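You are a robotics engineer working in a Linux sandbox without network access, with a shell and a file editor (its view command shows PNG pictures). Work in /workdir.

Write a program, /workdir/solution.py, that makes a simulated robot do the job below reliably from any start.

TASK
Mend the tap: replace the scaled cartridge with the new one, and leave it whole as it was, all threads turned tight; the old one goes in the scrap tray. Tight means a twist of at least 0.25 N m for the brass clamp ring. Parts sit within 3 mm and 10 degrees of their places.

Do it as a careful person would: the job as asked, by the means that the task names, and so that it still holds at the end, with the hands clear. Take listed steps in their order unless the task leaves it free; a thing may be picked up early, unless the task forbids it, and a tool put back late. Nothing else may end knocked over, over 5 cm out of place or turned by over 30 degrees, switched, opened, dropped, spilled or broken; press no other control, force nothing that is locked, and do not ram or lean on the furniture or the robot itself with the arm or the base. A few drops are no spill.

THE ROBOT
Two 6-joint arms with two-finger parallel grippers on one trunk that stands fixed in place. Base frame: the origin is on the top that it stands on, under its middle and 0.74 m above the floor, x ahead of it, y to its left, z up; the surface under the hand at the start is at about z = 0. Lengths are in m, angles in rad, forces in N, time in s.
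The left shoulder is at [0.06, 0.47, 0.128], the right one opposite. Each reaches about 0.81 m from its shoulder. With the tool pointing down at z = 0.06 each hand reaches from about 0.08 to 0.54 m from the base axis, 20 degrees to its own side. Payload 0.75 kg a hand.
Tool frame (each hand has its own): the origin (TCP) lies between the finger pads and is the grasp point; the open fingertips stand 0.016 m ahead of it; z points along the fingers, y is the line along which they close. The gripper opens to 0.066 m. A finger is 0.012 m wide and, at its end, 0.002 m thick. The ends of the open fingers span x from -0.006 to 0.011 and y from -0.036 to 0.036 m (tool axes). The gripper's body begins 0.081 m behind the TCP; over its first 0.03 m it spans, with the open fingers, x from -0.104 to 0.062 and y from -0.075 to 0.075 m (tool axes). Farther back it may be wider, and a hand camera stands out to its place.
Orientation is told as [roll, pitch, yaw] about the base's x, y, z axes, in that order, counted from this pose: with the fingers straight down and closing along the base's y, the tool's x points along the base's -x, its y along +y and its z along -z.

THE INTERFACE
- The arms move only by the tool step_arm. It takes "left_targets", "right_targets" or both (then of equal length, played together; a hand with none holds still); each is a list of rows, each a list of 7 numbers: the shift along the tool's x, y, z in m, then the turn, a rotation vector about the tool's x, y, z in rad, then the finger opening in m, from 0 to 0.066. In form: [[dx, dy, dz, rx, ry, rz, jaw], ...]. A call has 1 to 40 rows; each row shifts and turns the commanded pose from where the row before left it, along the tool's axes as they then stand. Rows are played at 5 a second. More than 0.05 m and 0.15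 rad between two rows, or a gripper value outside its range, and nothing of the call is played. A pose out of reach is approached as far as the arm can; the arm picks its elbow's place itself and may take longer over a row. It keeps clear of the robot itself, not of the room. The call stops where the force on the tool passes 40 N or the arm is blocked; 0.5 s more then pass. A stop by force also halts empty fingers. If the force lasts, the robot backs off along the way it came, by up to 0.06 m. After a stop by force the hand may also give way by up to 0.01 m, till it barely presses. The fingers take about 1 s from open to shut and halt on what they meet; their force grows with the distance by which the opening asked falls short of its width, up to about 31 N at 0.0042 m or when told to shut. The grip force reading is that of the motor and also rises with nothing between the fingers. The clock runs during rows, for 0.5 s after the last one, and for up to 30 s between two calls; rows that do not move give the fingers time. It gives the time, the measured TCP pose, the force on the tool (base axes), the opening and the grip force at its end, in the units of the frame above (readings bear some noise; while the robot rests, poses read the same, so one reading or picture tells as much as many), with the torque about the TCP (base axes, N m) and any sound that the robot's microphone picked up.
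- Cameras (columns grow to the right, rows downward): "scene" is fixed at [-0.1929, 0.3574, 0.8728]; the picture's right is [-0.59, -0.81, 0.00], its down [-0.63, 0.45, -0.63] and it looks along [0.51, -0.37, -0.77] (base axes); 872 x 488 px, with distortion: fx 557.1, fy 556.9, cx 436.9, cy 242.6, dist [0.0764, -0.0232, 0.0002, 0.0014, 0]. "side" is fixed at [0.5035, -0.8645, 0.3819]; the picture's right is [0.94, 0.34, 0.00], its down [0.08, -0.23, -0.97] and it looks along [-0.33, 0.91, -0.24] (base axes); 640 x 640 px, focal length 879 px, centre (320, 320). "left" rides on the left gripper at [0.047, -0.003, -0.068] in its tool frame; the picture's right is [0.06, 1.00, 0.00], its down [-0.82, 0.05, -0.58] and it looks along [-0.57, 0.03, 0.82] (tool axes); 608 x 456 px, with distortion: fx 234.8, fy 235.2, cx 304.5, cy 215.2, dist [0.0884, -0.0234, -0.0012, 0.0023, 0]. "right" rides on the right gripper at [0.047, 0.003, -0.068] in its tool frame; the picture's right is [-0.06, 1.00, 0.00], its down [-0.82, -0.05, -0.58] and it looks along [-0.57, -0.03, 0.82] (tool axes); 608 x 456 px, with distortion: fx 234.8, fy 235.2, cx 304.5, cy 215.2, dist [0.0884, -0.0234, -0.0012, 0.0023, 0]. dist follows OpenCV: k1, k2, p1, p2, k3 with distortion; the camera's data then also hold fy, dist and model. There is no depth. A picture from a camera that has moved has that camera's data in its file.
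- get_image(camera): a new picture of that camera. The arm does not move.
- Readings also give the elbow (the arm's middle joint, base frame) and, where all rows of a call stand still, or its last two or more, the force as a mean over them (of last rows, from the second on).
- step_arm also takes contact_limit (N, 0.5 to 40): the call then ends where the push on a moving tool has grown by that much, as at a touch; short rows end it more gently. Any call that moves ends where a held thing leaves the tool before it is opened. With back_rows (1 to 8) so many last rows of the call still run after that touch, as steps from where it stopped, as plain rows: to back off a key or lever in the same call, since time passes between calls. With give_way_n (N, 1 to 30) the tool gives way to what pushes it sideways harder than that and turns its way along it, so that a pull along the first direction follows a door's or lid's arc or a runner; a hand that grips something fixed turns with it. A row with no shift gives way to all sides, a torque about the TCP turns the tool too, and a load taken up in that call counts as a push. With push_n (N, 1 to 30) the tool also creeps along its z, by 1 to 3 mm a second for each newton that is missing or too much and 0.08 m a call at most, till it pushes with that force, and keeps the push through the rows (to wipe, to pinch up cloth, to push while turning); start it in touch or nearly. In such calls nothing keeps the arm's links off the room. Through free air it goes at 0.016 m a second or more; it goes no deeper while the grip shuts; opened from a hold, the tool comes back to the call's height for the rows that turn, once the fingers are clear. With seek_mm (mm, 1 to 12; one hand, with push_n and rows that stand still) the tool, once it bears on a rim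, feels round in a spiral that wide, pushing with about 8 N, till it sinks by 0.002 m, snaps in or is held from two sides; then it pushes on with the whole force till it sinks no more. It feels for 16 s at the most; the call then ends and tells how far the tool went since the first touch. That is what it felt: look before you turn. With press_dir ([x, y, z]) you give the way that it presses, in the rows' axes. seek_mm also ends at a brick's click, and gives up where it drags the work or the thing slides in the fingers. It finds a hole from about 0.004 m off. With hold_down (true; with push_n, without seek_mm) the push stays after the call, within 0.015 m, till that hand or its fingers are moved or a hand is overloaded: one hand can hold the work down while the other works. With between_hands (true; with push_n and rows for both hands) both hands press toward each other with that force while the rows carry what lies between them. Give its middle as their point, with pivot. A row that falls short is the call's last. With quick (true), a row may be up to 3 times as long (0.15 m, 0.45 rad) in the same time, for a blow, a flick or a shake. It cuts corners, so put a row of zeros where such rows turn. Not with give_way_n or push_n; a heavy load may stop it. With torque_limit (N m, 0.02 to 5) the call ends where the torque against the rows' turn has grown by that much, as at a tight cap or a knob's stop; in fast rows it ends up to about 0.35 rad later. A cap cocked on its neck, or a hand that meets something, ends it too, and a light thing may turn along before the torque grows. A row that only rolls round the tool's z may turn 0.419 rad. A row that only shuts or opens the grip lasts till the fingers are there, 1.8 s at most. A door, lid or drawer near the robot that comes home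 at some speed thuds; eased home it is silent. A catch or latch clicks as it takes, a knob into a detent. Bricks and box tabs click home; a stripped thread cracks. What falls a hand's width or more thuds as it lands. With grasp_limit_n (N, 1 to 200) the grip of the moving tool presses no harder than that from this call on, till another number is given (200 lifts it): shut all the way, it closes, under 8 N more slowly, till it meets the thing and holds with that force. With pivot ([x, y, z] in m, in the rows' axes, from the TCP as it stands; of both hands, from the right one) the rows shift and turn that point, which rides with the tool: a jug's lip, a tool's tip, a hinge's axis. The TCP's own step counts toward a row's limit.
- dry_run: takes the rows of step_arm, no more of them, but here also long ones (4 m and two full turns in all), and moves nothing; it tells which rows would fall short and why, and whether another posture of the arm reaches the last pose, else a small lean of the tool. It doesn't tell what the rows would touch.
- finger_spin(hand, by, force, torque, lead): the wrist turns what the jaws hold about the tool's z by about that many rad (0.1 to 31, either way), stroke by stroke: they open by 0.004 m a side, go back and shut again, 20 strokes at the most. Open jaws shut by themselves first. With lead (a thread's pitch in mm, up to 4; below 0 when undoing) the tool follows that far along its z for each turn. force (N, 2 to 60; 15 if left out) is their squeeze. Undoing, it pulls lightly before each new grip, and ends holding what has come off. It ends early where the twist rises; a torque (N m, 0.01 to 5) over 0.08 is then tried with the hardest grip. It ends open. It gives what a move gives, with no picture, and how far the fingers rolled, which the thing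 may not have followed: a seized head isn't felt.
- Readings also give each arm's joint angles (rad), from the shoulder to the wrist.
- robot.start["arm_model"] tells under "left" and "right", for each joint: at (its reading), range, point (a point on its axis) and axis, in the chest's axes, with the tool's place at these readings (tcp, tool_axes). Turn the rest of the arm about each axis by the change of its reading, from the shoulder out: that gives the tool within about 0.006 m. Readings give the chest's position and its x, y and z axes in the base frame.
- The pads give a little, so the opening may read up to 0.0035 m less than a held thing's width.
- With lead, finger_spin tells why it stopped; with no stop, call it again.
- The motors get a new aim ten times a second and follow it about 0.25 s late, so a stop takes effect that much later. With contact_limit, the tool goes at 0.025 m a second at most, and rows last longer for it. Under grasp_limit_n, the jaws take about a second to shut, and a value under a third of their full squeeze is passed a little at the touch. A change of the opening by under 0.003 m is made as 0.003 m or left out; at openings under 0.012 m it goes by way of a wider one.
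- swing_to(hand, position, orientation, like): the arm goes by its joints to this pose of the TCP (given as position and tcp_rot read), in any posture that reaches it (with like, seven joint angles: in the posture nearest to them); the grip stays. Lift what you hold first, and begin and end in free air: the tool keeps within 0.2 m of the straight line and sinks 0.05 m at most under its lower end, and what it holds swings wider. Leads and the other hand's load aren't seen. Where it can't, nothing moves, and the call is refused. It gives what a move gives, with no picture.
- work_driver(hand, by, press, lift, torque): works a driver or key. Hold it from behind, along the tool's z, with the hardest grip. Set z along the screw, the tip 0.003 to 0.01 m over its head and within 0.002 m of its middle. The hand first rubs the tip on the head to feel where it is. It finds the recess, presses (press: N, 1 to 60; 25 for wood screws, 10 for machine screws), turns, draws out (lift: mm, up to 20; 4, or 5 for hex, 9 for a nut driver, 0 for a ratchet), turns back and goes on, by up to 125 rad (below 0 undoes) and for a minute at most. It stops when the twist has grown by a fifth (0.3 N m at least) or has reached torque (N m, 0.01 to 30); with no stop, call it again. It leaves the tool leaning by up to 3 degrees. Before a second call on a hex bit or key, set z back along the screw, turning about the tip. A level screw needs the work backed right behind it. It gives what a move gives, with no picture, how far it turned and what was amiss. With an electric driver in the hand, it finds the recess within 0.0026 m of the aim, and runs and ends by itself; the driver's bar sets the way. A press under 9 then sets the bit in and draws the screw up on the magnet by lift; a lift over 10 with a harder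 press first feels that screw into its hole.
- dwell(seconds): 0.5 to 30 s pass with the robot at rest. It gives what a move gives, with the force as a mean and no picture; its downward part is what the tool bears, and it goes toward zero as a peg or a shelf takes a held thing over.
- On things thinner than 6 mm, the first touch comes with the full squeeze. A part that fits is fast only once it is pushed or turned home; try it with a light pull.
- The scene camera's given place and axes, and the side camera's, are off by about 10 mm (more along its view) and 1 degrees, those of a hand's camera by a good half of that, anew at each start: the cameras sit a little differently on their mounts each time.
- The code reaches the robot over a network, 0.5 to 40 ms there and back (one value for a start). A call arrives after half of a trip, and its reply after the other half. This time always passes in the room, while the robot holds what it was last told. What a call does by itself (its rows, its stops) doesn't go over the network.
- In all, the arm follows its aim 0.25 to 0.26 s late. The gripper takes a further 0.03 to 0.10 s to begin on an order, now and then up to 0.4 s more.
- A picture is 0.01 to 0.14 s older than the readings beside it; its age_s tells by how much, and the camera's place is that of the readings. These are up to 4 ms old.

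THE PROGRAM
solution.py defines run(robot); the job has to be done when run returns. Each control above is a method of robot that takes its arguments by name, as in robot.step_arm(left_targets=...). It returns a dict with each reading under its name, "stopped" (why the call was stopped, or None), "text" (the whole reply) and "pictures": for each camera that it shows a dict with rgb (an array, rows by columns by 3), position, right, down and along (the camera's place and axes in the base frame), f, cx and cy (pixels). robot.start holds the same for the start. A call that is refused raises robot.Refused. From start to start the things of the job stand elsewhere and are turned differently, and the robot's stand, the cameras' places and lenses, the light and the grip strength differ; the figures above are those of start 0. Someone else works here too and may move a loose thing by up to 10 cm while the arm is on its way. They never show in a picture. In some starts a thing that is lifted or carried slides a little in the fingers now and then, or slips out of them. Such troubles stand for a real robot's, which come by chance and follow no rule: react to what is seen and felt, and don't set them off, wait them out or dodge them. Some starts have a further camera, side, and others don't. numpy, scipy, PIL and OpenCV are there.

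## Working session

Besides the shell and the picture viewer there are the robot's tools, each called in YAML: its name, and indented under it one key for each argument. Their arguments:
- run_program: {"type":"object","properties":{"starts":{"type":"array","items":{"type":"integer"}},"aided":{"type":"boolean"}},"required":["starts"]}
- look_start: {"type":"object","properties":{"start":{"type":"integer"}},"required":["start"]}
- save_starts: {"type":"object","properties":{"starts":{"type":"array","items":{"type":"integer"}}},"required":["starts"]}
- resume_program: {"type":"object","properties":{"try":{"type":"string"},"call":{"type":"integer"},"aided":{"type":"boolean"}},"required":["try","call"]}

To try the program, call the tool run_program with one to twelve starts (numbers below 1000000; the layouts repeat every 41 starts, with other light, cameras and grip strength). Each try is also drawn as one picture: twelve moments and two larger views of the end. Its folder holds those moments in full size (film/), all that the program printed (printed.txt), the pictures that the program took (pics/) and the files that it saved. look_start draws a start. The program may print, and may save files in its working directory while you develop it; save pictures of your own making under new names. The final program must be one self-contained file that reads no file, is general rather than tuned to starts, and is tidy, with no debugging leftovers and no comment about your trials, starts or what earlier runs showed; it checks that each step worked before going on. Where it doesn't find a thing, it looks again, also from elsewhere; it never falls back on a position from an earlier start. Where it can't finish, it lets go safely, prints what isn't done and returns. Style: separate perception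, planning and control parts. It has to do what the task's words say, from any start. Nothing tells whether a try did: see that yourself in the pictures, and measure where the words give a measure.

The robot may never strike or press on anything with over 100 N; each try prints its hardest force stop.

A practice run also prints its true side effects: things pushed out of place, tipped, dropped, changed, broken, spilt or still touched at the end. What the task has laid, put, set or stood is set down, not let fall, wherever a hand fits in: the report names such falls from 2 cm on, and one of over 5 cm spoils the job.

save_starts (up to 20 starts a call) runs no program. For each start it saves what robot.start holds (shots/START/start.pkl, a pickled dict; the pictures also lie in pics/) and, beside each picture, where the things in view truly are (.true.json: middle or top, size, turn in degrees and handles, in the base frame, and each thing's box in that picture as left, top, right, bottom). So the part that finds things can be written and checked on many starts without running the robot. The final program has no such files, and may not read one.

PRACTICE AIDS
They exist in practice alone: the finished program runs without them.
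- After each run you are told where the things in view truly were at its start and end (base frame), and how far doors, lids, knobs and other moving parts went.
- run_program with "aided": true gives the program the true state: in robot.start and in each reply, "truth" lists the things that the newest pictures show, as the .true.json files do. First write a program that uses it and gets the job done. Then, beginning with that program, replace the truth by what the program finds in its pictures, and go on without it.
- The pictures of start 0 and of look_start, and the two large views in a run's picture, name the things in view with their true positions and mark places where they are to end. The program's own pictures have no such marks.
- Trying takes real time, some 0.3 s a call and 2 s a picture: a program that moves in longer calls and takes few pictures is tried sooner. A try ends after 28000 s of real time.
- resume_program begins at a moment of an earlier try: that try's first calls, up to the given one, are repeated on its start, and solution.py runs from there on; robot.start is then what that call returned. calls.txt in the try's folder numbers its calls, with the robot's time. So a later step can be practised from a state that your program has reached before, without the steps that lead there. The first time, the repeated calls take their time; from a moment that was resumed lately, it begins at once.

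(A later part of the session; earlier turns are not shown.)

```bash
cd /workdir && sed -n 1,400p src/5*
```

```text
# ---------------------------------------------------------------------------------------------
# Control
# ---------------------------------------------------------------------------------------------

Shot = namedtuple('Shot', 'data reading opening')


class Arm:
    """One arm with its gripper and camera, steered by its true joint angles.

    A joint's true angle is its reading plus an offset. The command has to lead the reading by a
    bias, which bears the weight, and by a trail in the way the joint moves, which overcomes its
    friction. Both are learnt on the go.
    """
    STIFFNESS = np.array([43, 265, 227, 10, 37, 10.4])          # N m per rad
    TRAILS = DEG * np.array([0.13, 1.0, 0.45, 0.12, 0.3, 0.3])

    def __init__(self, robot, side):
        start = robot.start
        self.robot, self.side = robot, side
        self.kinematics = Kinematics(start['arm_model'][side], frame_of_axes(start['chest position'], start['chest axes']))
        self.offsets, self.biases, self.trails = np.zeros(6), np.zeros(6), self.TRAILS
        self.jaw, self.table_colour, self.heard = OPEN, None, ''
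        self.grip = None                          # the grip under way
        self.gate = None                          # the pose by which it has to leave the other hand
        self.pinched, self.load = None, None      # the part between the fingers, and the part once it is carried
        self._read(start)
        camera = start['pictures'][side]
        self.mount = inverse(self.read_pose) @ frame_of_axes(
            camera['position'], [camera[key] for key in ('right', 'down', 'along')])
        self._command_anew()

    @property
    def joints(self):
        return self.reading + self.offsets

    @property
    def pose(self):
        return self.kinematics.forward(self.joints)

    @property
    def rolled(self):
        """How far the wrist is rolled from its middle, anticlockwise as seen from behind."""
        return -np.sign(self.kinematics.axes[5] @ self.kinematics.tool[:3, 2]) * self.joints[5]

    @property
    def points(self):
        """Points all over the hand and its load, in the tool frame."""
        return np.vstack([hand_skin(OPEN), *([transform(inverse(self.grip.pose), self.load.skin)] if self.load else [])])

    def shoot(self):
        return Shot(self.robot.get_image(camera=self.side)['pictures'][self.side], self.reading, self.opening)

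    def picture(self, shot):
        tool = self.kinematics.forward(shot.reading + self.offsets)
        picture = Picture(shot.data, tool @ self.mount, self.table_colour)
        picture.blank_fingers(tool, shot.opening)
        return picture

    def look(self):
        return self.picture(self.shoot())

    def _read(self, reply):
        axes = Rotation.from_euler('xyz', reply[self.side + '_tcp_rot']).as_matrix()
        self.read_pose = frame(reply[self.side + '_position'], axes @ HAND_DOWN[:3, :3])
        self.reading = self.kinematics.inverse(self.read_pose)
        self.opening, self.twist = reply[self.side + '_width'], reply[self.side + '_moment'][2]
        self.heard += reply.get('heard') or ''
        if self.load:
            self.load.pose = self.pose @ inverse(self.grip.pose)
        return reply

    def _command_anew(self):
        """Makes the commanded pose known again; rows only tell how it changes."""
        self.command, self.biases = self.read_pose, self.biases * [0, 1, 0, 0, 0, 0]
        angles = Rotation.from_matrix((self.command @ HAND_DOWN)[:3, :3]).as_euler('xyz')
        with suppress(self.robot.Refused):
            self._read(self.robot.swing_to(hand=self.side, position=self.command[:3, 3].tolist(),
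                                           orientation=angles.tolist()))

    def _rows(self, start, poses):
        rows = []
        for pose in poses:
            step = twist_of(inverse(start) @ pose)
            only_rolls = norm(step[[0, 1, 3, 4]]) < 1e-9
            count = int(max(norm(step[:3]) / 0.049, norm(step[3:]) / (0.41 if only_rolls else 0.149))) + 1
            stages = [between(start, pose, k / count) for k in range(count + 1)]
            rows += [[*twist_of(inverse(a) @ b).round(9).tolist(), float(self.jaw)] for a, b in zip(stages, stages[1:])]
            start = pose
        return rows

    def _play(self, poses, **options):
        """Commands these poses, a row each, and tells whether all were played."""
        rows, self.command = self._rows(self.command, poses), poses[-1]
        for first in range(0, len(rows), 40):
            reply = self._read(self.robot.step_arm(**{self.side + '_targets': rows[first:first + 40]}, **options))
            slipped = self.pinched and ('left the tool' in (reply['stopped'] or '') or not self._pinching())
            if slipped or reply['stopped'] or 'out of reach' in reply['text']:
                self._command_anew()
                if slipped:
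                    part, self.pinched, self.load = self.pinched, None, None
                    part.fall()
                    raise Trouble(f'the {part.name} slipped out of the fingers')
                return False
        return True

    def _pinching(self):
        return -5 * MM < self.opening - self.grip.width < 6 * MM

    def _follow(self, path, force=np.zeros(3), slack=0.25 * MM):
        """Follows a path of true joint angles, pressing with a force on what it meets.

        A joint with no more to do than the slack is left to its friction. Gives the way each
        joint was last driven, or None if the arm was stopped.
        """
        least = slack / np.maximum(norm(self.kinematics.levers(path[-1])), 0.08)
        idle = np.all(np.abs(np.array(path) - self.joints) < least, axis=0)
        here, senses, commands = self.joints, np.zeros(6), []
        for joints in path:
            joints = np.where(idle, self.joints, joints)
            moves = np.abs(joints - here) > 0.2 * least
            senses, here = np.where(moves, np.sign(joints - here), senses), np.where(moves, joints, here)
            load = self.kinematics.levers(joints) @ force / self.STIFFNESS
            command = joints - self.offsets + self.biases + senses * self.trails + load
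            commands.append(self.kinematics.forward(np.clip(command, *(self.kinematics.limits + (DEG, -DEG)).T)))
        return senses if self._play(commands + commands[-1:]) else None

    def move(self, pose, speed=0.15, **options):
        """Goes straight to the pose through free air."""
        self.trace(path_between(self.kinematics, self.joints, self.kinematics.inverse(pose), speed), **options)

    def swing(self, pose):
        """Goes to the pose by turning all joints evenly, which suits a wide turn of the hand."""
        goal = self.kinematics.inverse(pose)
        self.trace(np.linspace(self.joints, goal, int(np.abs(goal - self.joints).max() / 0.06) + 2)[1:])

    def trace(self, path, **options):
        """Follows a path of joint angles through free air, and learns from where it ends."""
        start = self.joints
        senses = self._follow(path, **options)
        if senses is None:
            raise Trouble(f'the {self.side} arm was stopped on its way')
        surprise = self.kinematics.inverse(self.command) - self.reading - self.biases - senses * self.trails
        surprise = np.clip(surprise * np.abs(senses), -DEG, DEG)
        self.biases = self.biases + 0.45 * surprise
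        growth = 0.1 * senses * surprise * (np.abs(self.joints - start) > DEG)
        self.trails = np.clip(self.trails + growth, 0.6 * self.TRAILS, 1.5 * self.TRAILS)

    def settle(self, pose, within=0.8 * MM, tries=5):
        """Goes to the pose through free air and corrects till it is there; its height matters less."""
        for _ in range(tries):
            miss = twist_of(inverse(pose) @ self.pose)[3:] * 0.05, (self.pose - pose)[:3, 3] * [1, 1, 0.4]
            if max(map(norm, miss)) < within:
                return
            self.move(pose, 0.08, slack=0.6 * within)

    def press(self, pose, force=np.zeros(3), speed=0.03):
        """Goes toward the pose and ends up pressing with the force, if something is in the way."""
        self._follow(path_between(self.kinematics, self.joints, self.kinematics.inverse(pose), speed), force)

    def relax(self, force=np.zeros(3)):
        """Leaves all joints to their friction, pressing with no more than the force."""
        self._follow([self.joints], force)

    def drive(self, goal, most):
        """Goes straight up or down to the goal, pressing ever harder where it sticks, up to a force.

        It ends at a snap. Tells whether it got there.
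        """
        sense, force = np.sign((goal - self.pose)[2, 3]), 0
        left = abs((goal - self.pose)[2, 3])
        while left > 0.7 * MM and force <= most and 'snap' not in self.heard:
            self.press(raised(goal, -sense * max(left - 4 * MM, -MM)), sense * force * Z)
            before, left = left, sense * (goal - self.pose)[2, 3]
            force += 4 * (before - left < MM)
        return left <= 0.7 * MM or 'snap' in self.heard

    def open_for(self, grip):
        """Has the fingers open for a grip during the next move."""
        self.grip, self.jaw = grip, grip.opening

    def pinch(self, part):
        """Shuts the fingers on the part."""
        self._set_fingers(0)
        if not self._pinching():
            part.doubt = NEARBY
            raise Trouble(f'the fingers missed the {part.name}')
        self.pinched = part

    def hold(self, part):
        """Takes the part up as the load; the fingers bring it to their middle."""
        self.pinch(part)
        pose = inverse(part.pose) @ self.pose
        aside = transform(inverse(pose) @ self.grip.pose, PINCH[2] * Z)[1]
        self.load, self.grip, self.heard = part, self.grip._replace(pose=pose @ frame(aside * Y)), ''

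    def let_go(self):
        """Opens the fingers, leaning lightly on the part so as not to lift it."""
        self.pinched = self.load = None
        self.relax(-4 * Z)
        self._set_fingers(self.grip.opening)

    def _set_fingers(self, opening):
        self.jaw = opening
        self._play([self.command] * 2)

    def withdraw(self, distance=45 * MM):
        """Lets go and backs off along the fingers."""
        if self.jaw == 0:
            self.let_go()
        self.grip = None
        self.move(backed_off(self.kinematics, self.pose, distance), 0.08)

    def roll(self, angle, rise=0.0, step=0.4, **options):
        """Rolls the wrist alone, anticlockwise as seen from behind, while it draws back by the rise."""
        count = int(abs(angle) / step) + 1
        return self._play([self.command @ upright(-rise * share * Z, -angle * share)
                           for share in np.arange(1, count + 1) / count], **options)


class Team:
    """The two arms. One keeps out of the way while the other works."""

    def __init__(self, robot, bench):
        self.bench, self.arms = bench, [Arm(robot, 'left'), Arm(robot, 'right')]
        bench.shoulders = [arm.kinematics.shoulder for arm in self.arms]

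    def nearest(self, point):
        return min(self.arms, key=lambda arm: norm(point - arm.kinematics.shoulder))

    def other(self, arm):
        return self.arms[arm is self.arms[0]]

    def go(self, arm, pose):
        """Takes the other arm out of the way and this one to the pose."""
        self.rest(self.other(arm))
        self.travel(arm, pose)

    def hover(self, arm, pose, height):
        """Brings the tool to rest straight above the pose."""
        above = leaned_into_reach(arm.kinematics, raised(pose, height))
        self.travel(arm, above)
        arm.settle(above, 2 * MM)

    def rest(self, arm):
        pose = rest_pose(arm.kinematics)
        if norm((pose - arm.pose)[:3, 3]) > 0.04:
            self.travel(arm, pose)

    def meet(self, arm, pose):
        """Swings the arm from its rest to a little behind a pose in mid-air."""
        self.rest(arm)
        arm.gate = pose @ frame(-0.1 * Z)
        arm.swing(arm.gate)

    def travel(self, arm, pose):
        """Takes the arm to the pose, over whatever stands on the table."""
        kinematics, gait = arm.kinematics, LADEN if arm.load else EMPTY
        if arm.gate is not None:
            gate, arm.gate = arm.gate, None
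            arm.swing(gate)
            arm.swing(rest_pose(kinematics))
        first, *way = route(kinematics, Relief(self.bench, arm.load), arm.pose, pose, arm.points, gait)
        for leg in (path_between(kinematics, arm.joints, first, gait.speed), way,
                    path_between(kinematics, way[-1], kinematics.inverse(pose), min(gait.speed, 0.08))):
            step = twist_of(inverse(arm.pose) @ kinematics.forward(leg[-1]))
            if norm(step[:3]) + 0.1 * norm(step[3:]) > 3 * MM:
                arm.trace(leg)


class Scout:
    """Takes the cameras round and keeps the beliefs about the bench up to date."""
    WORK_AREA = (GRID[..., 0] > 0.03) & (GRID[..., 0] < 0.52) & (np.abs(GRID[..., 1]) < 0.58)

    def __init__(self, team):
        self.team, self.bench, self.surveys, self.searches = team, team.bench, 0, 0

    def survey(self):
        """Looks over the table, calibrates the arms on the tap and finds the other things."""
        bench, arms = self.bench, self.team.arms
        shots = self._look_over_table()
        for arm in arms:
            arm.table_colour = find_table_colour([shot.data for shot in shots[arm]])
            mount, score = find_mount([shot.data for shot in shots[arm]], arm.mount, arm.table_colour)
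            if score < 0.6:
                raise Trouble(f'the {arm.side} camera does not make out its fingers')
            arm.mount = mount
        fit = best_of(sight_tap(arm.picture(shot)) for arm in arms for shot in shots[arm])
        if fit.score < 0.45:
            raise Trouble('the tap is not to be seen')
        taps = [self._calibrate(arm, levelled(fit.pose, DOTS_ON_TAP), shots[arm]) for arm in arms]
        angles, taps, miss = align([arm.kinematics for arm in arms], taps)
        if miss > 8:
            raise Trouble('the arms see the tap in different places')
        for arm, angle in zip(arms, angles):
            arm.offsets[0] += angle
        bench.put_whole_tap(between(*taps, 0.5))
        pictures = [arm.picture(shot).without(WHOLE_TAP[1:], bench.tap.pose) for arm in arms for shot in shots[arm]]
        for thing in (bench.tray, bench.board, bench.new):
            fit = rummage(pictures, thing, self.WORK_AREA)
            if fit.score > FOUND:
                thing.pose, thing.doubt = fit.pose, CLOSE
        bench.clear = clear_table(pictures, [thing for thing in bench.things if thing.pose is not None])

    def _look_over_table(self):
        shots = {arm: [] for arm in self.team.arms}
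        for arm in self.team.arms:
            arm.jaw = OPEN
            for pose in vantage_points(arm.kinematics, self.surveys % 3):
                self.team.go(arm, pose)
                shots[arm].append(arm.shoot())
        self.surveys += 1
        return shots

    def _calibrate(self, arm, tap, shots):
        """Sets the arm's offsets and gives the tap's pose as it sees it. Adds its shots to the others."""
        views, sightings = list(views_of_tap(arm.kinematics, tap, (self.surveys - 1) % 3)), []
        self.team.go(arm, views[0])
        for index, pose in enumerate(views):
            if index:
                arm.move(pose)
            shots.append(arm.shoot())
            picture = arm.picture(shots[-1])
            fit = sight_tap(picture)
            if fit.score > 0.5:
                sightings.append(sighting(arm.reading, picture, fit))
            if index >= 6 and len(sightings) >= 5:
                offsets, mount, seen, agreeing = calibrate(arm.kinematics, arm.mount, sightings, tap)
                if agreeing >= (6 if index < 12 else 5):
                    arm.offsets, arm.mount = offsets, mount
                    return seen
        raise Trouble(f'the {arm.side} arm could not be calibrated')

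    def check(self, arm, thing):
        """Looks whether a thing is where it is believed to be, and corrects the belief."""
        bench, picture = self.bench, self.look_past_load(arm)
        thing = bench.tap if thing in bench.riders else thing
        fit = refit_in_place([picture], bench, thing, thing.pose)
        if fit.score < FOUND:
            thing.doubt = CLOSE
            raise Trouble(f'the {thing.name} is not where it was')
        bench.move(thing, fit.pose)

    def look_past_load(self, arm):
        """A picture without the load, whose place in the fingers is checked on the way."""
        picture, part = arm.look(), arm.load
        if not part:
            return picture
        part.pose = refit_held(picture, part, arm.pose).pose
        arm.grip = arm.grip._replace(pose=inverse(part.pose) @ arm.pose)
        return picture.without(part.shape, part.pose)

    def gauge(self, arm, part):
        """Looks how high a cartridge stands in the tap."""
        fit = refit_height(arm.look(), self.bench, part)
        if fit.score > FOUND:
            part.pose = raised(part.pose, max((fit.pose - self.bench.seat(part))[2, 3], 0) - self.bench.height_of(part))

    def distrust_tap(self):
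        """Has the tap looked at again before it is next used."""
        self.bench.tap.doubt = max(self.bench.tap.doubt, CLOSE)

    def find(self, thing):
        """Makes sure of a thing's pose, searching ever wider for it. A part is found after the tap."""
        bench, last, untried = self.bench, thing.pose, True
        bench.riders = [part for part in bench.riders if not part.doubt]
        if thing in bench.parts:
            self.find(bench.tap)
        if thing.doubt == CLOSE:
            self._study(thing)
        for reach, fringe in ((NEARBY, 0), (NEARBY, 25 * MM), (FAR, 0), (ANYWHERE, 25 * MM), (ANYWHERE, 0.2)):
            if 0 < thing.doubt <= reach and self._search(thing, reach, untried & (depth_in(~bench.clear) <= fringe)):
                self._study(thing)
                if thing.doubt:
                    untried = untried & (norm((GRID - thing.centre)[..., :2]) > 12 * MM)
                    bench.move(thing, last)
        if thing.doubt:
            raise Trouble(f'the {thing.name} is not to be found')

    def _look_round(self, point, distance):
        """Pictures of a point from several sides, by the nearer arm and, if need be, the other one."""
        nearest, pictures = self.team.nearest(point), []
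        self.searches += 1
        for arm in (nearest, self.team.other(nearest)):
            arm.jaw = OPEN
            with suppress(NoWay):
                for pose in views_of(arm.kinematics, Relief(self.bench), point, distance, (0, 0.35, -0.35)[self.searches % 3]):
                    with suppress(NoWay):
                        self.team.go(arm, pose)
                        pictures.append(arm.look())
            if len(pictures) > 2:
                break
        return pictures

    def _search(self, thing, reach, region):
        """Looks for a thing from high up, and tells whether something like it shows."""
        if reach == ANYWHERE:
            pictures = [arm.picture(shot) for arm, shots in self._look_over_table().items() for shot in shots]
```

```bash
cd /workdir && sed -n 400,745p src/5*; cat src/6*
```

```text
            pictures = [arm.picture(shot) for arm, shots in self._look_over_table().items() for shot in shots]
        else:
            place = thing.centre * [1, 1, 0]
            pictures, region = self._look_round(place, 0.2 + 0.4 * reach), region & (norm(GRID - place) < reach + 0.08)
        fit = locate(pictures, self.bench, thing, region) if pictures else best_of([])
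        if fit.score > FOUND:
            self.bench.move(thing, fit.pose)
        return fit.score > FOUND

    def _study(self, thing):
        """Looks at a thing from close by; that ends the doubt about it or else adds to it."""
        bench = self.bench
        pictures = self._look_round(transform(thing.pose, thing.heart), 0.05 + 0.6 * np.ptp(thing.skin[:, :2], axis=0).max())
        fit = study(pictures, bench, thing) if pictures else best_of([])
        if fit.score < FOUND:
            thing.doubt = max(thing.doubt, NEARBY)
            return
        bench.move(thing, fit.pose)
        thing.doubt = 0
        bench.clear |= widened(footprint(transform(thing.pose, thing.skin)), 25 * MM) > 0
        if thing in bench.parts and bench.is_on_tap(thing):
            bench.put_on_tap(thing)


class Porter:
    """Picks parts up, carries them and sets them down."""

    def __init__(self, scout):
        self.scout, self.team, self.bench = scout, scout.team, scout.bench

    def fetch(self, part, grips, goals, most_lean=60 * DEG):
        """Takes the part in a grip that suits a goal, standing it up first if need be. Gives the arm."""
        for _ in range(3):
            arm = self._take(part, grips, lambda arm, relief: self._delivering(arm, relief, goals(), most_lean))
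            if arm:
                return arm
            self.park(part)
            part.doubt = CLOSE
        raise NoWay(f'no grip on the {part.name} suits its goal')

    def park(self, part):
        """Stands the part on the table, by way of the other hand if it has to be turned over."""
        def standing_up(arm, relief):
            return self._delivering(arm, relief, self._parking(arm, relief, part, part.rests[:1]), 50 * DEG)

        def handing_over(arm, _):
            giver, taker = arm.kinematics, self.team.other(arm).kinematics
            return lambda grip, _: 0 if plan_handover(giver, taker, part, grip).grip else np.inf

        arm = self._take(part, all_grips(part), standing_up)
        if not arm:
            giver = self._take(part, all_grips(part), handing_over)
            if not giver:
                part.doubt = NEARBY
                raise NoWay(f'the {part.name} cannot be gripped where it is')
            arm = self._hand_over(giver)
        self.put_aside(arm)

    @staticmethod
    def _delivering(arm, relief, goals, most_lean):
        return lambda grip, bound: plan_delivery(arm.kinematics, relief, grip, goals, most_lean, bound).cost

    def _parking(self, arm, relief, part, rests):
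        tap = self.bench.tap.pose[:3, 3]
        user = self.team.nearest(self.bench.tray.centre if part is self.bench.old and not self.bench.tray.doubt else tap)
        return parking_goals(arm.kinematics, relief, part, rests, tap - 0.18 * outward(user.kinematics, tap))

    def _take(self, part, grips, sequel):
        """Grips the part by the cheaper of the arms' plans and pulls it off the tap. Gives the arm, if any."""
        self.scout.find(part)
        relief = Relief(self.bench, part)
        plans = {arm: plan_pick(arm.kinematics, relief, part, grips, sequel(arm, relief)) for arm in self.team.arms}
        arm = min(plans, key=lambda arm: plans[arm].cost)
        grip = plans[arm].grip
        if grip is None:
            return None
        arm.open_for(grip)
        self.bench.snags.append(part.pose @ grip.pose)
        self.team.go(arm, backed_off(arm.kinematics, part.pose @ grip.pose))
        for _ in range(2):
            self.scout.check(arm, part)
            arm.settle(part.pose @ grip.pose)
        arm.hold(part)
        self.bench.snags.pop()
        if part in self.bench.riders:
            self.pull_off(arm)
        return arm

    def pull_off(self, arm):
        """Pulls the load clear of the tap. If it sticks, it is left as it was."""
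        part, tool, pose = arm.load, arm.pose, arm.load.pose
        self.bench.riders = [rider for rider in self.bench.riders if rider is not part]
        if not arm.drive(raised(tool, max(part.entry - self.bench.height_of(part), 0) + 5 * MM), part.pull):
            arm.press(tool)
            arm.withdraw()
            part.pose = pose
            self.bench.riders.append(part)
            raise Trouble(f'the {part.name} does not come off')

    def _hand_over(self, giver):
        """Passes the load to the other hand in mid-air. Gives that arm."""
        part, taker = giver.load, self.team.other(giver)
        _, grip, pose = plan_handover(giver.kinematics, taker.kinematics, part, giver.grip)
        if grip is None:
            raise Trouble(f'the {part.name} cannot be turned over')
        self.team.meet(giver, pose @ giver.grip.pose)
        giver.move(pose @ giver.grip.pose, LADEN.speed)
        self.scout.look_past_load(giver)
        taker.open_for(grip)
        self.team.meet(taker, part.pose @ grip.pose)
        for back in (45 * MM, 0, 0):
            fit = refit_offered([taker.look()], part)
            if fit.score < FOUND:
                raise Trouble(f'the {taker.side} camera does not make out the {part.name}')
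            part.pose = fit.pose
            taker.settle(part.pose @ grip.pose @ frame(-back * Z), 1.2 * MM)
        taker.hold(part)
        giver.withdraw(0.1)
        return taker

    def choose_goal(self, arm, goals):
        """The pose of the cheapest goal for the load."""
        goal = plan_delivery(arm.kinematics, Relief(self.bench, arm.load), arm.grip, goals).pose
        if goal is None:
            raise NoWay(f'there is no place to put the {arm.load.name}')
        return goal

    def peek(self, arm, goal, height):
        """Carries the load to where the camera sees the place of its goal."""
        self.team.go(arm, peeking(arm.kinematics, Relief(self.bench, arm.load), goal @ arm.grip.pose, height))

    def put_aside(self, arm):
        """Sets the load down where there is room; from a little higher if the fingers are in the way."""
        goals = self._parking(arm, Relief(self.bench, arm.load), arm.load, arm.load.rests)
        goal = self.choose_goal(arm, goals + [Goal(cost + 8, raised(pose, 8 * MM)) for cost, pose in goals])
        self.team.go(arm, raised(goal @ arm.grip.pose, 25 * MM))
        self.scout.look_past_load(arm)
        self.set_down(arm, goal)

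    def set_down(self, arm, goal):
        part, tool = arm.load, goal @ arm.grip.pose
        self.team.hover(arm, tool, 22 * MM)
        arm.settle(raised(tool, 8 * MM), 1.5 * MM)
        arm.press(raised(tool, -2 * MM))
        arm.let_go()
        part.pose = frame((part.pose - goal)[:3, 3] * [1, 1, 0]) @ goal
        arm.withdraw()
        self.scout.check(arm, part)


class Fitter:
    """The work on the tap. Each public method can be begun again after trouble."""
    HARDEST = 32                                  # N, for pushing a part home
    PLAY = 3 * MM                                 # of a part's height as it is felt or seen
    SWEEP = 162 * DEG                             # the wrist's roll to either side in a stroke
    RISE = 1.5 * MM * SWEEP / np.pi               # of the clamp ring in a stroke
    THREAD = 5 * MM                               # its rise till it is free

    def __init__(self, porter):
        self.porter, self.scout, self.team, self.bench = porter, porter.scout, porter.team, porter.bench

    def take_off(self, part):
        self.scout.find(part)
        if part is self.bench.ring and part in self.bench.riders:
            self.porter.put_aside(self._unscrew())
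        elif part.centre[2] > LOW_TRAVEL:
            self.porter.park(part)

    def scrap(self, part):
        """Sets the part down in the tray."""
        tray = self.bench.tray

        def goals():
            return [Goal(3 * rank, pose) for rank, rest in enumerate(part.rests)
                    for pose in spun_round(tray.pose[:3, 3] * [1, 1, 0] + TRAY_FLOOR * Z, rest)]

        self.scout.find(tray)
        try:
            arm = self.porter.fetch(part, all_grips(part), goals)
        except NoWay:
            if self.bench.is_in_tray(part):
                return
            raise
        goal, planned = self.porter.choose_goal(arm, goals()), tray.centre
        self.porter.peek(arm, goal, 70 * MM)
        self.scout.check(arm, tray)
        self.porter.set_down(arm, frame((tray.centre - planned) * [1, 1, 0]) @ goal)

    def fit_cartridge(self):
        """Sets the new cartridge in, twisting it till its lug finds the slot, and sees that it is down."""
        bench, new = self.bench, self.bench.new
        arm, aim = self._slide_on(new)
        for twist in np.array([0, 4, -4, 8, -8, 12, -12]) * DEG:
            arm.drive(raised(turn(twist * Z, new.centre) @ aim, -self.PLAY), new.drag)
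            if bench.height_of(new) < self.PLAY:
                break
            arm.relax()
        else:
            self._back_out(arm, 'does not go home')
        self._leave_on_tap(arm)
        self.scout.gauge(arm, new)
        if bench.height_of(new) > self.PLAY:
            raise Trouble(f'the {new.name} stands too high')

    def snap_on(self, part):
        """Slides the part on and presses it till it snaps in; from above, if it slides in the fingers first."""
        arm, aim = self._slide_on(part)
        arm.drive(raised(aim, -self.PLAY), self.HARDEST)
        self._leave_on_tap(arm)
        if 'snap' not in arm.heard:
            self._press_top(arm, part, aim[:3, :3])
        if 'snap' not in arm.heard:
            raise Trouble(f'the {part.name} does not snap in')

    def fit_ring(self):
        ring = self.bench.ring
        self.scout.find(ring)
        if ring not in self.bench.riders or self.bench.height_of(ring) > ring.well_on:
            arm, aim = self._slide_on(ring)
            arm.drive(aim, 0)
            self._leave_on_tap(arm)
        self._tighten(self._screw_down())

    def clear_hands(self):
        """Leaves the hands empty and clear, without letting anything fall."""
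        for arm in sorted(self.team.arms, key=lambda arm: arm.load is not None):
            if arm.load and self.bench.is_on_tap(arm.load):
                self._leave_on_tap(arm)
            elif arm.load:
                part = arm.load
                self.porter.put_aside(arm)
                part.doubt = CLOSE
            elif arm.grip:
                arm.withdraw()

    def _press_top(self, arm, part, axes):
        """Presses on a part with both fingertips, well inside its rim."""
        top = transform(self.bench.seat(part), 2 * part.middle)
        tool, arm.jaw = frame(top, axes) @ frame(-TIPS), 2 * part.radius - 25 * MM
        arm.settle(raised(tool, 20 * MM), 1.5 * MM)
        arm.settle(raised(tool, 10 * MM))
        arm.drive(raised(tool, -2 * self.PLAY), self.HARDEST)
        arm.withdraw()

    def _back_out(self, arm, complaint):
        """Takes a part that will not fit off the tap again; it is pushed a little harder the next time."""
        part = arm.load
        part.drag = min(part.drag + 4, part.pull)
        self.porter.pull_off(arm)
        raise Trouble(f'the {part.name} {complaint}')

    def _slide_on(self, part):
        """Brings the part well onto the tap. Gives the arm and the tool's pose with the part home."""
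        bench = self.bench
        arm = self.porter.fetch(part, body_grips(part, part.tap_hold), lambda: [Goal(0, bench.seat(part))], 22 * DEG)
        top = max(solid.vertices[:, 2].max() for solid in bench.tap_shape()) - part.seat[2, 3]
        self.porter.peek(arm, bench.seat(part), top + 25 * MM)
        self.scout.check(arm, bench.tap)
        home = bench.seat(part) @ arm.grip.pose
        self.team.hover(arm, home, top + 10 * MM)
        for hop in hops():
            aim = frame(hop) @ home
            arm.settle(raised(aim, part.entry + 4 * MM))
            if arm.drive(raised(aim, part.well_on), part.drag):
                return arm, aim
        self._back_out(arm, 'does not go on')

    def _leave_on_tap(self, arm):
        part = arm.load
        arm.let_go()
        self.bench.put_on_tap(part)
        arm.withdraw()
        self.scout.check(arm, part)

    def _ring_pose(self, arm, roll):
        ring = self.bench.ring
        return hand_pose(arm.kinematics, transform(ring.pose, ring.tap_hold * Z), roll=roll, in_tool=PINCH[2] * Z)

    def _reach_ring(self, roll):
        ring, tap = self.bench.ring, self.bench.tap
        self.scout.find(tap)
        arm = self.team.nearest(tap.centre)
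        arm.open_for(Grip(0, inverse(ring.pose) @ self._ring_pose(arm, roll), 2 * ring.radius))
        self.team.go(arm, backed_off(arm.kinematics, self._ring_pose(arm, roll)))
        for _ in range(2):
            self.scout.check(arm, tap)
            arm.settle(self._ring_pose(arm, roll))
        return arm

    def _regrip_ring(self, arm, roll):
        """Opens the fingers, rolls the wrist back and pinches the ring again."""
        if arm.jaw == 0:
            arm.let_go()
            arm.roll(roll - arm.rolled)
            arm.settle(self._ring_pose(arm, roll), 1.2 * MM)
        arm.pinch(self.bench.ring)
        arm.relax()

    def _unscrew(self):
        """Undoes the clamp ring and lifts it off. Gives the arm."""
        bench, ring = self.bench, self.bench.ring
        arm = self._reach_ring(-self.SWEEP)
        for _ in range(max(2, int((self.THREAD - bench.height_of(ring)) / self.RISE) + 1)):
            self._regrip_ring(arm, -self.SWEEP)
            arm.roll(2 * self.SWEEP, self.RISE)
            ring.pose = raised(ring.pose, min(self.RISE, self.THREAD - bench.height_of(ring)))
        arm.hold(ring)
        self.porter.pull_off(arm)
        return arm

    def _screw_down(self):
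        """Turns the clamp ring till it is snug. Gives the arm."""
        bench, ring = self.bench, self.bench.ring
        ring.pose = raised(ring.pose, min(self.THREAD - bench.height_of(ring), 0))
        arm = self._reach_ring(self.SWEEP)
        for _ in range(8):
            self._regrip_ring(arm, self.SWEEP)
            arm.press(raised(arm.pose, -MM), -3 * Z)
            snug = not arm.roll(-2 * self.SWEEP, -self.RISE, step=0.1, torque_limit=0.25)
            share = (self.SWEEP - arm.rolled) / (2 * self.SWEEP)
            ring.pose = raised(ring.pose, -min(share * self.RISE, bench.height_of(ring)))
            if snug and bench.height_of(ring) > self.THREAD / 2:
                arm.withdraw()
                self.porter.put_aside(self._unscrew())
                raise Trouble('the clamp ring binds in the thread')
            if snug:
                ring.pose = raised(ring.pose, -bench.height_of(ring))
                return arm
        raise Trouble('the clamp ring does not take the thread')

    def _tighten(self, arm):
        """Turns on till the twist is well above what is asked for, friction in the wrist included."""
        self._regrip_ring(arm, 0)
        peak = 0
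        for _ in range(30):
            arm.roll(-1.5 * DEG)
            peak = max(peak, arm.twist)
            if peak > 0.62:
                break
        arm.withdraw()
        if peak < 0.48:
            raise Trouble('the clamp ring does not get tight')


# ---------------------------------------------------------------------------------------------
# The job
# ---------------------------------------------------------------------------------------------

ATTEMPTS = 7


def persist(step, fitter, refusal):
    """Carries out a step, beginning it again after trouble. Tells whether it came off."""
    for _ in range(ATTEMPTS):
        try:
            fitter.clear_hands()
            step()
            return True
        except (Trouble, refusal) as trouble:
            print(f'Trouble: {trouble}.')
            fitter.scout.distrust_tap()
    return False


def run(robot):
    bench = Bench()
    team = Team(robot, bench)
    scout = Scout(team)
    fitter = Fitter(Porter(scout))
    steps = [('survey the table', scout.survey),
             ('take off the lever', lambda: fitter.take_off(bench.lever)),
             ('take off the dome', lambda: fitter.take_off(bench.dome)),
             ('take off the clamp ring', lambda: fitter.take_off(bench.ring)),
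             ('put the scaled cartridge in the scrap tray', lambda: fitter.scrap(bench.old)),
             ('fit the new cartridge', fitter.fit_cartridge),
             ('screw the clamp ring tight', fitter.fit_ring),
             ('fit the dome', lambda: fitter.snap_on(bench.dome)),
             ('fit the lever', lambda: fitter.snap_on(bench.lever))]
    while steps and persist(steps[0][1], fitter, robot.Refused):
        del steps[0]
    persist(lambda: [team.rest(arm) for arm in team.arms], fitter, robot.Refused)
    print('Not done: ' + '; '.join(name for name, _ in steps) + '.' if steps else 'The tap is mended.')
```

```bash
cd /workdir && cat dev/cases.py; cat dev/q4.py; cat dev/b.sh; cat dev/mk.py; ls runs | tail -20; ls runs/032_start180 | head -50
```

```text
def unpack(bits,shape): return np.unpackbits(bits)[:shape[0]*shape[1]].reshape(shape)
_B=[]
def bench_of(c):
    if not _B: _B.append(Bench())
    B=_B[0]; by={t.name:t for t in B.things}
    for n,p in c['poses'].items(): by[n].pose=p; by[n].doubt=0 if p is not None else ANYWHERE
    B.riders=[by[n] for n in c['riders']]; B.clear=unpack(c['clear'],GRID.shape[:2])>0; B.by=by
    return B
def pictures_of(c,L):
    out=[]
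    for o in c['pictures']:
        p=Picture(L[o['call']][2]['pictures'][o['side']],o['pose'],o['colour']); p.free=unpack(o['free'],p.free.shape); out.append(p)
    return out
import pickle,glob,sys
for f in sorted(glob.glob('/workdir/src/[1-5]*')): exec(open(f).read())
exec(open('/workdir/dev/cases.py').read())
np.set_printoptions(precision=2,suppress=True,linewidth=200)
for run in sorted(glob.glob('/workdir/runs/029_*')):
    C=pickle.load(open(run+'/cases.pkl','rb')); L=pickle.load(open(run+'/log.pkl','rb'))
    lines=open(run+'/dev.txt').read().split('\n')
    calls=[int(lines[i+1].split()[0][1:]) for i,l in enumerate(lines) if '_leave_on_tap' in l and 'refit_in_place' in lines[i+1]]
    for c in C:
        if c['kind']=='refit_in_place' and c['call'] in calls and c['riders']==['new cartridge']:
            B=bench_of(c); P=pictures_of(c,L); part=B.new
            B.move(B.tap,c['pose']); sc=[]
            yaw=yaw_of(inverse(B.tap.pose)@part.pose)
            for h in (-2,0,2,4,6,8):
                part.pose=B.seat(part)@upright(h*MM*Z,yaw)
                sc.append(refit_in_place(P,B,B.tap,B.tap.pose).score)
            part.pose=B.seat(part)@upright(3.5*MM*Z,yaw)
            f=refit(P,part.shape[:2]+placed(TAP_BODY+NECK,inverse(part.seat)@frame(-3.5*MM*Z),False),part.pose,part.pose,(1,1,4),(0.3,0.3,0.1))
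            t=c['truth']['new cartridge']
            print(run[-3:],c['call'],np.array(sc),'alone %.1f %.2f'%(1000*(f.pose-B.seat(part))[2,3],f.score),'true',t['centre'][2],t['at'])
    del L
#!/bin/bash
# build the traced program; extra files are appended
cd /workdir && python dev/mk.py src/6_task.py dev/dbg.py dev/trace.py "$@"
#!/usr/bin/env python
"""mk.py [extra files]: solution.py = src/1..5 + given files (default src/6_task.py)"""
import sys,glob
extra=sys.argv[1:] or ['/workdir/src/6_task.py']
s=''.join(open(f).read() for f in sorted(glob.glob('/workdir/src/[1-5]_*.py'))+extra)
compile(s,'solution.py','exec'); open('/workdir/solution.py','w').write(s); print(len(s.split('\n')),'lines')
029_start111
030_start126
030_start128
030_start135
030_start138
030_start141
030_start144
030_start146
030_start149
030_start152
030_start153
030_start154
030_start161
031_start171
031_start182
031_start185
032_start165
032_start168
032_start174
032_start180
079_rummage_board.jpg
079_rummage_new_cartridge.jpg
079_rummage_scrap_tray.jpg
085_refit_in_place_tap.jpg
091_refit_in_place_tap.jpg
102_refit_held_lever.jpg
111_refit_in_place_lever.jpg
115_refit_in_place_lever.jpg
117_refit_in_place_lever.jpg
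125_refit_held_lever.jpg
127_refit_offered_lever.jpg
129_refit_offered_lever.jpg
134_refit_offered_lever.jpg
146_refit_held_lever.jpg
156_refit_in_place_lever.jpg
172_refit_in_place_tap.jpg
172_study_tap.jpg
187_locate_lever.jpg
187_study_lever.jpg
190_refit_in_place_lever.jpg
193_refit_in_place_lever.jpg
202_refit_held_lever.jpg
204_refit_offered_lever.jpg
206_refit_offered_lever.jpg
208_refit_offered_lever.jpg
221_refit_held_lever.jpg
228_refit_in_place_lever.jpg
239_locate_lever.jpg
239_study_lever.jpg
242_refit_in_place_lever.jpg
244_refit_in_place_lever.jpg
254_refit_held_lever.jpg
256_refit_offered_lever.jpg
260_refit_offered_lever.jpg
262_refit_offered_lever.jpg
276_refit_held_lever.jpg
282_refit_in_place_lever.jpg
295_locate_lever.jpg
295_study_lever.jpg
301_refit_in_place_tap.jpg
306_refit_in_place_tap.jpg
324_refit_held_dome.jpg
331_refit_in_place_dome.jpg
335_refit_in_place_dome.jpg
337_refit_in_place_dome.jpg
343_refit_held_dome.jpg
345_refit_offered_dome.jpg
348_refit_offered_dome.jpg
350_refit_offered_dome.jpg
362_refit_held_dome.jpg
```

```bash
cd /workdir && cat dev/trace.py; cat dev/rec.sh dev/seg.sh dev/n3.py dev/sheet.py
```

```text
# ---- development tracing ----
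import pickle, time, os, builtins
class Spy:
    def __init__(s, robot, replay=None, n=0):
        s.robot = robot; s.Refused = robot.Refused; s.log = []; s.truth = {}; s.replay = []; s.start = robot.start
        if replay:
            old = pickle.load(open(replay + '/log.pkl', 'rb')); s.start = old[0][2]; s.replay = old[1:n + 1]
        s.last = {}; s.keep('start', {}, s.start)
    def keep(s, name, args, r):
        if isinstance(r, dict):
            if name == 'step_arm' or name == 'swing_to': r = {k: v for k, v in r.items() if k != 'pictures'}
            s.last.update(r)
            for t in r.get('truth') or []: s.truth[t['name']] = dict(t, at=len(s.log))
        s.log.append((name, args, r))
    def __getattr__(s, name):
        def call(**args):
            if s.replay:
                n, a, r = s.replay.pop(0); assert n == name, (n, name, len(s.log))
            else:
                try: r = getattr(s.robot, name)(**args)
                except s.Refused as e: r = str(e)
            s.keep(name, args, r)
            if isinstance(r, str): say('REFUSED', name, r); raise s.Refused(r)
            if r.get('stopped') or 'out of reach' in r.get('text', ''): say('STOP', name, (r.get('stopped') or '')[:90], [l[:150] for l in r['text'].split('\n') if 'reach' in l])
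            if r.get('heard'): say('HEARD', r['heard'])
            return r
        return call
    def save(s): pickle.dump(s.log, open('log.pkl', 'wb')); pickle.dump(CASES, open('cases.pkl', 'wb'))
CASES = []; SPY = [None]; DEPTH = [0]; G = {}; RESUME = ()
def say(*a):
    with open('dev.txt', 'a') as f: builtins.print('#%d' % (len(SPY[0].log) - 1), ' ' * DEPTH[0], *a, file=f)
def print(*a): builtins.print('#%d' % (len(SPY[0].log) - 1), *a); say('PRINT', *a)
NAMES = {'tap': 'spare basin tap', 'scrap tray': 'scrap tray', 'board': 'cartridge board', 'lever': 'chrome lever', 'dome': 'chrome dome', 'clamp ring': 'brass clamp ring', 'scaled cartridge': 'scaled cartridge', 'new cartridge': 'new cartridge'}
def tr(thing, pose=None):
    t = SPY[0].truth.get(NAMES[thing.name]); pose = thing.pose if pose is None else pose
    if not t or pose is None: return ''
    c = transform(pose, (thing.skin.min(0) + thing.skin.max(0)) / 2) if thing.name != 'tap' else transform(pose, np.array([0, -0.02, 0.055]))
    return '| true@%d %s d=%s yaw %s tilt %s' % (t['at'], t['centre'], ((c - t['centre']) * 1000).round().astype(int), t.get('yaw'), t.get('tilt'))
def show(a):
    return a.name if isinstance(a, Thing) else a.side if isinstance(a, Arm) else '%.4g' % a if isinstance(a, (int, float)) else '.'
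def wrap(cls, name, after=None, enter=True):
    f = getattr(cls, name)
    def g(s, *a, **k):
        if enter: say(name, *map(show, a), 't=%d' % SPY[0].last['time'])
        DEPTH[0] += 1
        try: r = f(s, *a, **k)
        finally: DEPTH[0] -= 1
        if after: after(s, r, *a, **k)
        return r
    setattr(cls, name, g)
for n in 'take_off scrap fit_cartridge snap_on _press_top _back_out fit_ring _slide_on _leave_on_tap _unscrew _screw_down _tighten'.split(): wrap(Fitter, n)
for n in 'park put_aside set_down _hand_over'.split(): wrap(Porter, n)
for n in '_search _study'.split(): wrap(Scout, n)
_plan_pick = plan_pick
def plan_pick(k, relief, part, *a):
    t0 = time.process_time(); p = _plan_pick(k, relief, part, *a); L = lambda T: np.degrees(lean_of(T @ p.grip.pose @ HAND_DOWN))
    say(' plan', part.name, 'LR'[int(k.shoulder[1] < 0)], 'none' if p.grip is None else '%.2f w %.0f lean %d roll %d; standing lean %d' % (p.cost, p.grip.width * 1000, L(part.pose), np.degrees(k.inverse(part.pose @ p.grip.pose)[5]), L(np.eye(4))), '%.1fs' % (time.process_time() - t0))
    return p
def rel(a):
    b = G['bench']; return 'in tap ' + fmt(inverse(b.seat(a.load)) @ a.load.pose) if a.load else 'z %.1f' % (a.pose[2, 3] * 1000)
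wrap(Arm, 'press', lambda a, r, pose, force=np.zeros(3), **k: say(' press F=%g' % force[2], rel(a), 'w', a.opening, 'Fz', SPY[0].last[a.side + '_ft_force'][2]), False)
wrap(Arm, 'roll', lambda a, r, angle, *x, **k: say(' roll %.1f' % np.degrees(angle), 'at %.1f' % np.degrees(a.rolled), 'M', a.twist, rel(a), 'w', a.opening), False)
wrap(Arm, 'pinch', lambda a, r, part: say(' pinch', part.name, a.opening, 'force', SPY[0].last[a.side + '_finger_force']), False)
wrap(Scout, '_calibrate', lambda s, r, arm, *a: say('calibrated', arm.side, np.degrees(arm.offsets).round(1), len(a[1]) - 6, 'views', tr(s.bench.tap, r)), False)
_fall = Part.fall
def fall(s): say('FALL', s.name, 'from', s.centre.round(3), 'in tap', fmt(inverse(G['bench'].seat(s)) @ s.pose)); _fall(s)
Part.fall = fall
_shoot, _picture = Arm.shoot, Arm.picture
def shoot(s):
    shot = _shoot(s); shot.data['call'] = len(SPY[0].log) - 1
    return shot
def picture(s, shot):
    p = _picture(s, shot); p.origin = dict(call=shot.data['call'], side=s.side, pose=p.pose, colour=s.table_colour, tool=s.kinematics.forward(shot.reading + s.offsets), opening=shot.opening)
    return p
Arm.shoot, Arm.picture = shoot, picture
def record(name, P, thing, args, fit):
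    b = G['bench']
    CASES.append(dict(kind=name, call=len(SPY[0].log) - 1, pictures=[dict(p.origin, free=np.packbits(p.free)) for p in P], thing=thing.name, args=[np.packbits(a) if isinstance(a, np.ndarray) and a.dtype == bool else a for a in args if not isinstance(a, (Thing, Bench))],
        poses={t.name: t.pose for t in b.things}, riders=[t.name for t in b.riders], clear=np.packbits(b.clear), truth=dict(SPY[0].truth), pose=fit.pose, score=fit.score))
def snap(name, pictures, shape, pose):
    if SPY[0].replay: return
    ims = [overlay(p, [(shape, pose, (0, 0, 255))], True, 360) for p in pictures[:4]]
    if ims: cv2.imwrite('%03d_%s.jpg' % (len(SPY[0].log) - 1, name.replace(' ', '_')), np.hstack(ims))
def wrapf(name, thing_of):
    f = globals()[name]
    def g(pictures, *a, **k):
        thing = thing_of(*a); t0 = time.process_time(); fit = f(pictures, *a, **k)
        d = '' if thing.pose is None else 'moved %s yaw %.1f tilt %.1f' % (((transform(fit.pose, thing.middle) - thing.centre) * 1000).round(1), np.degrees(yaw_of(inverse(thing.pose) @ fit.pose)), np.degrees(lean_of(inverse(thing.pose) @ fit.pose)))
        say(' ' + name, thing.name, '%.2f' % fit.score, d, 'lean %.1f yaw %.1f' % (np.degrees(lean_of(fit.pose)), np.degrees(yaw_of(fit.pose))), tr(thing, fit.pose), '%.1fs' % (time.process_time() - t0))
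        P = [pictures] if isinstance(pictures, Picture) else pictures
        record(name, P, thing, a, fit)
        if not name.startswith('rummage') or thing.pose is None: snap(name + '_' + thing.name, best_views(P, transform(fit.pose, thing.skin[::9])) if len(P) > 3 else P, G['bench'].tap_shape() if thing.name == 'tap' else thing.shape, fit.pose)
        return fit
    globals()[name] = g
for n in 'refit_held refit_offered rummage rummage_on_table'.split(): wrapf(n, lambda thing, *a: thing)
for n in 'locate rummage_on_tap study refit_in_place refit_height'.split(): wrapf(n, lambda b, thing, *a: thing)
wrap(Bench, '__init__', lambda b, r: G.update(bench=b), False)
wrap(Team, '__init__', lambda b, r, *a: G.update(team=b), False)
_run = run
def run(robot):
    spy = SPY[0] = Spy(robot, *RESUME)
    try: _run(spy)
    except Exception:
        import traceback; say(traceback.format_exc()); builtins.print(traceback.format_exc()[-600:])
    finally: spy.save()
#!/bin/bash
# recovery-related lines of a run: rec.sh RUN [from] [to]
awk -v a=${2:-0} -v b=${3:-99999} '{n=substr($1,2)+0} n>=a && n<=b' /workdir/runs/$1/dev.txt | grep -v "press F\|roll \|rummage\|plan \|pinch\|refit_in_place\|refit_held\|HEARD\|put_aside\|set_down\|PRACTICE" | sed 's/  */ /g; s/ [0-9.]*s$//' | cut -c1-190
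#!/bin/bash
# seg.sh RUN from to : all trace lines
awk -v a=${2:-0} -v b=${3:-99999} '{n=substr($1,2)+0} n>=a && n<=b' /workdir/runs/$1/dev.txt | sed 's/  */ /g; s/ [0-9.]*s$//' | cut -c1-${4:-170}
"""per fit: heights and forces while sliding on"""
import sys,re,glob
for f in sorted(g for p in sys.argv[2:] for g in glob.glob(f'/workdir/runs/{p}/dev.txt')):
    cur=None
    for l in open(f):
        if '_slide_on' in l: 
            if cur: print(*cur)
            cur=[f.split('/')[-2][4:],l.split()[0]] if sys.argv[1] in l else None
        elif cur is not None:
            if 'refit_held' in l: cur=cur[:2]+['held%s'%re.search(r' (-?\d\.\d\d) moved',l)[1]]
            m=re.search(r'press F=(\S+) in tap \[\[\s*(\S+)\s+(\S+)\s+(\S+?)\s*\]',l)
            if m and len(cur)<60: cur.append('%d:%.0f'%(-float(m[1]),float(m[4])))
            if 'snap' in l: cur.append('SNAP')
            if 'STOP' in l: cur.append('STOP')
            if '_leave_on_tap' in l or 'PRINT' in l: print(*cur, 'TROUBLE'*('PRINT' in l)); cur=None
import sys, glob, cv2, numpy as np
fs=[f for p in sys.argv[2:] for f in sorted(glob.glob(p))]; W=int(sys.argv[1]); rows=[[]]; w=0
for f in fs:
    im=cv2.imread(f); cv2.putText(im,f.split('/')[-2][4:]+' '+f.split('/')[-1][:-4],(3,14),0,0.45,(0,255,255),1,cv2.LINE_AA)
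    if w+im.shape[1]>W and rows[-1]: rows.append([]); w=0
    rows[-1].append(im); w+=im.shape[1]
H=[np.hstack(r) for r in rows]; W=max(h.shape[1] for h in H)
cv2.imwrite('/workdir/pics/sheet.jpg',np.vstack([np.pad(h,((0,0),(0,W-h.shape[1]),(0,0))) for h in H]),[1,90])
```

```bash
cd /workdir && dev/seg.sh 032_start180 560 625 200; ls runs/032_start180/*ring*; python dev/sheet.py 1500 'runs/032_start180/572_study*' 'runs/032_start180/618_study*'
```

```text
#572 rummage_on_table clamp ring 0.49 moved [0.2 0.4 0.1] yaw -49.8 tilt 174.7 lean 5.2 yaw -17.3 | true@572 [0.251, -0.086, 0.012] d=[6 2 1] yaw 177.0 tilt 180
#572 locate clamp ring 0.49 moved [0.2 0.4 0.1] yaw -49.8 tilt 174.7 lean 5.2 yaw -17.3 | true@572 [0.251, -0.086, 0.012] d=[6 2 1] yaw 177.0 tilt 180
#572 study clamp ring 0.43 moved [-0. 0.6 0.1] yaw 97.6 tilt 179.6 lean 0.0 yaw -17.6 | true@572 [0.251, -0.086, 0.012] d=[6 3 1] yaw 177.0 tilt 180
#572 plan clamp ring L 1.54 w 50 lean 10 roll 8; standing lean 10
#572 plan clamp ring R 1.68 w 50 lean 0 roll -9; standing lean 0
#578 refit_in_place clamp ring 0.52 moved [2.3 1.3 0.5] yaw -0.0 tilt 0.5 lean 0.5 yaw -17.7 | true@578 [0.251, -0.086, 0.012] d=[8 4 2] yaw 177.0 tilt 180
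#583 refit_in_place clamp ring 0.42 moved [-0.2 -0.1 -0.3] yaw -0.1 tilt 0.2 lean 0.7 yaw -17.7 | true@583 [0.251, -0.086, 0.012] d=[8 4 2] yaw 177.0 tilt 180
#584 pinch clamp ring 0.0499 force 33.5
#584 put_aside left t=1127
#589 refit_held clamp ring 0.40 moved [ 1.5 -0.2 -2.8] yaw -0.1 tilt 0.4 lean 0.6 yaw 30.0 | true@589 [0.337, 0.412, 0.04] d=[ 0 5 -1] yaw -135.0 tilt 179
#589 set_down left . t=1139
#594 press F=0 in tap [[-356. -35.2 -103.1] mm, lean [0.2 0.1], yaw 136.5] w 0.0499 Fz 11.0
#598 refit_in_place clamp ring 0.33 moved [-0.6 0.2 -1.3] yaw -0.1 tilt 0.6 lean 0.6 yaw 29.9 | true@598 [0.335, 0.412, 0.012] d=[ 0 5 -1] yaw -135.0 tilt 180
#598 ===== verify
#598 _study clamp ring t=1147
#618 rummage_on_table clamp ring 0.49 moved [ 0.4 -0.5 2.6] yaw 131.2 tilt 175.0 lean 175.6 yaw 163.3 | true@618 [0.335, 0.412, 0.012] d=[1 5 1] yaw -135.0 tilt 180
#618 locate clamp ring 0.49 moved [ 0.4 -0.5 2.6] yaw 131.2 tilt 175.0 lean 175.6 yaw 163.3 | true@618 [0.335, 0.412, 0.012] d=[1 5 1] yaw -135.0 tilt 180
#618 study clamp ring 0.45 moved [ 0.5 -0.4 2.3] yaw 135.9 tilt 175.2 lean 175.8 yaw 169.1 | true@618 [0.335, 0.412, 0.012] d=[1 5 1] yaw -135.0 tilt 180
#618 PRINT RESULT clamp ring 2 lean 176
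#618 ===== lay new cartridge 1
#618 park new cartridge t=1176
#618 _study new cartridge t=1176
runs/032_start180/494_refit_held_clamp_ring.jpg
runs/032_start180/503_refit_in_place_clamp_ring.jpg
runs/032_start180/507_refit_in_place_clamp_ring.jpg
runs/032_start180/509_refit_in_place_clamp_ring.jpg
runs/032_start180/516_refit_held_clamp_ring.jpg
runs/032_start180/518_refit_offered_clamp_ring.jpg
runs/032_start180/523_refit_offered_clamp_ring.jpg
runs/032_start180/526_refit_offered_clamp_ring.jpg
runs/032_start180/539_refit_held_clamp_ring.jpg
runs/032_start180/552_refit_in_place_clamp_ring.jpg
runs/032_start180/572_locate_clamp_ring.jpg
runs/032_start180/572_study_clamp_ring.jpg
runs/032_start180/578_refit_in_place_clamp_ring.jpg
runs/032_start180/583_refit_in_place_clamp_ring.jpg
runs/032_start180/589_refit_held_clamp_ring.jpg
runs/032_start180/598_refit_in_place_clamp_ring.jpg
runs/032_start180/618_locate_clamp_ring.jpg
runs/032_start180/618_study_clamp_ring.jpg
```

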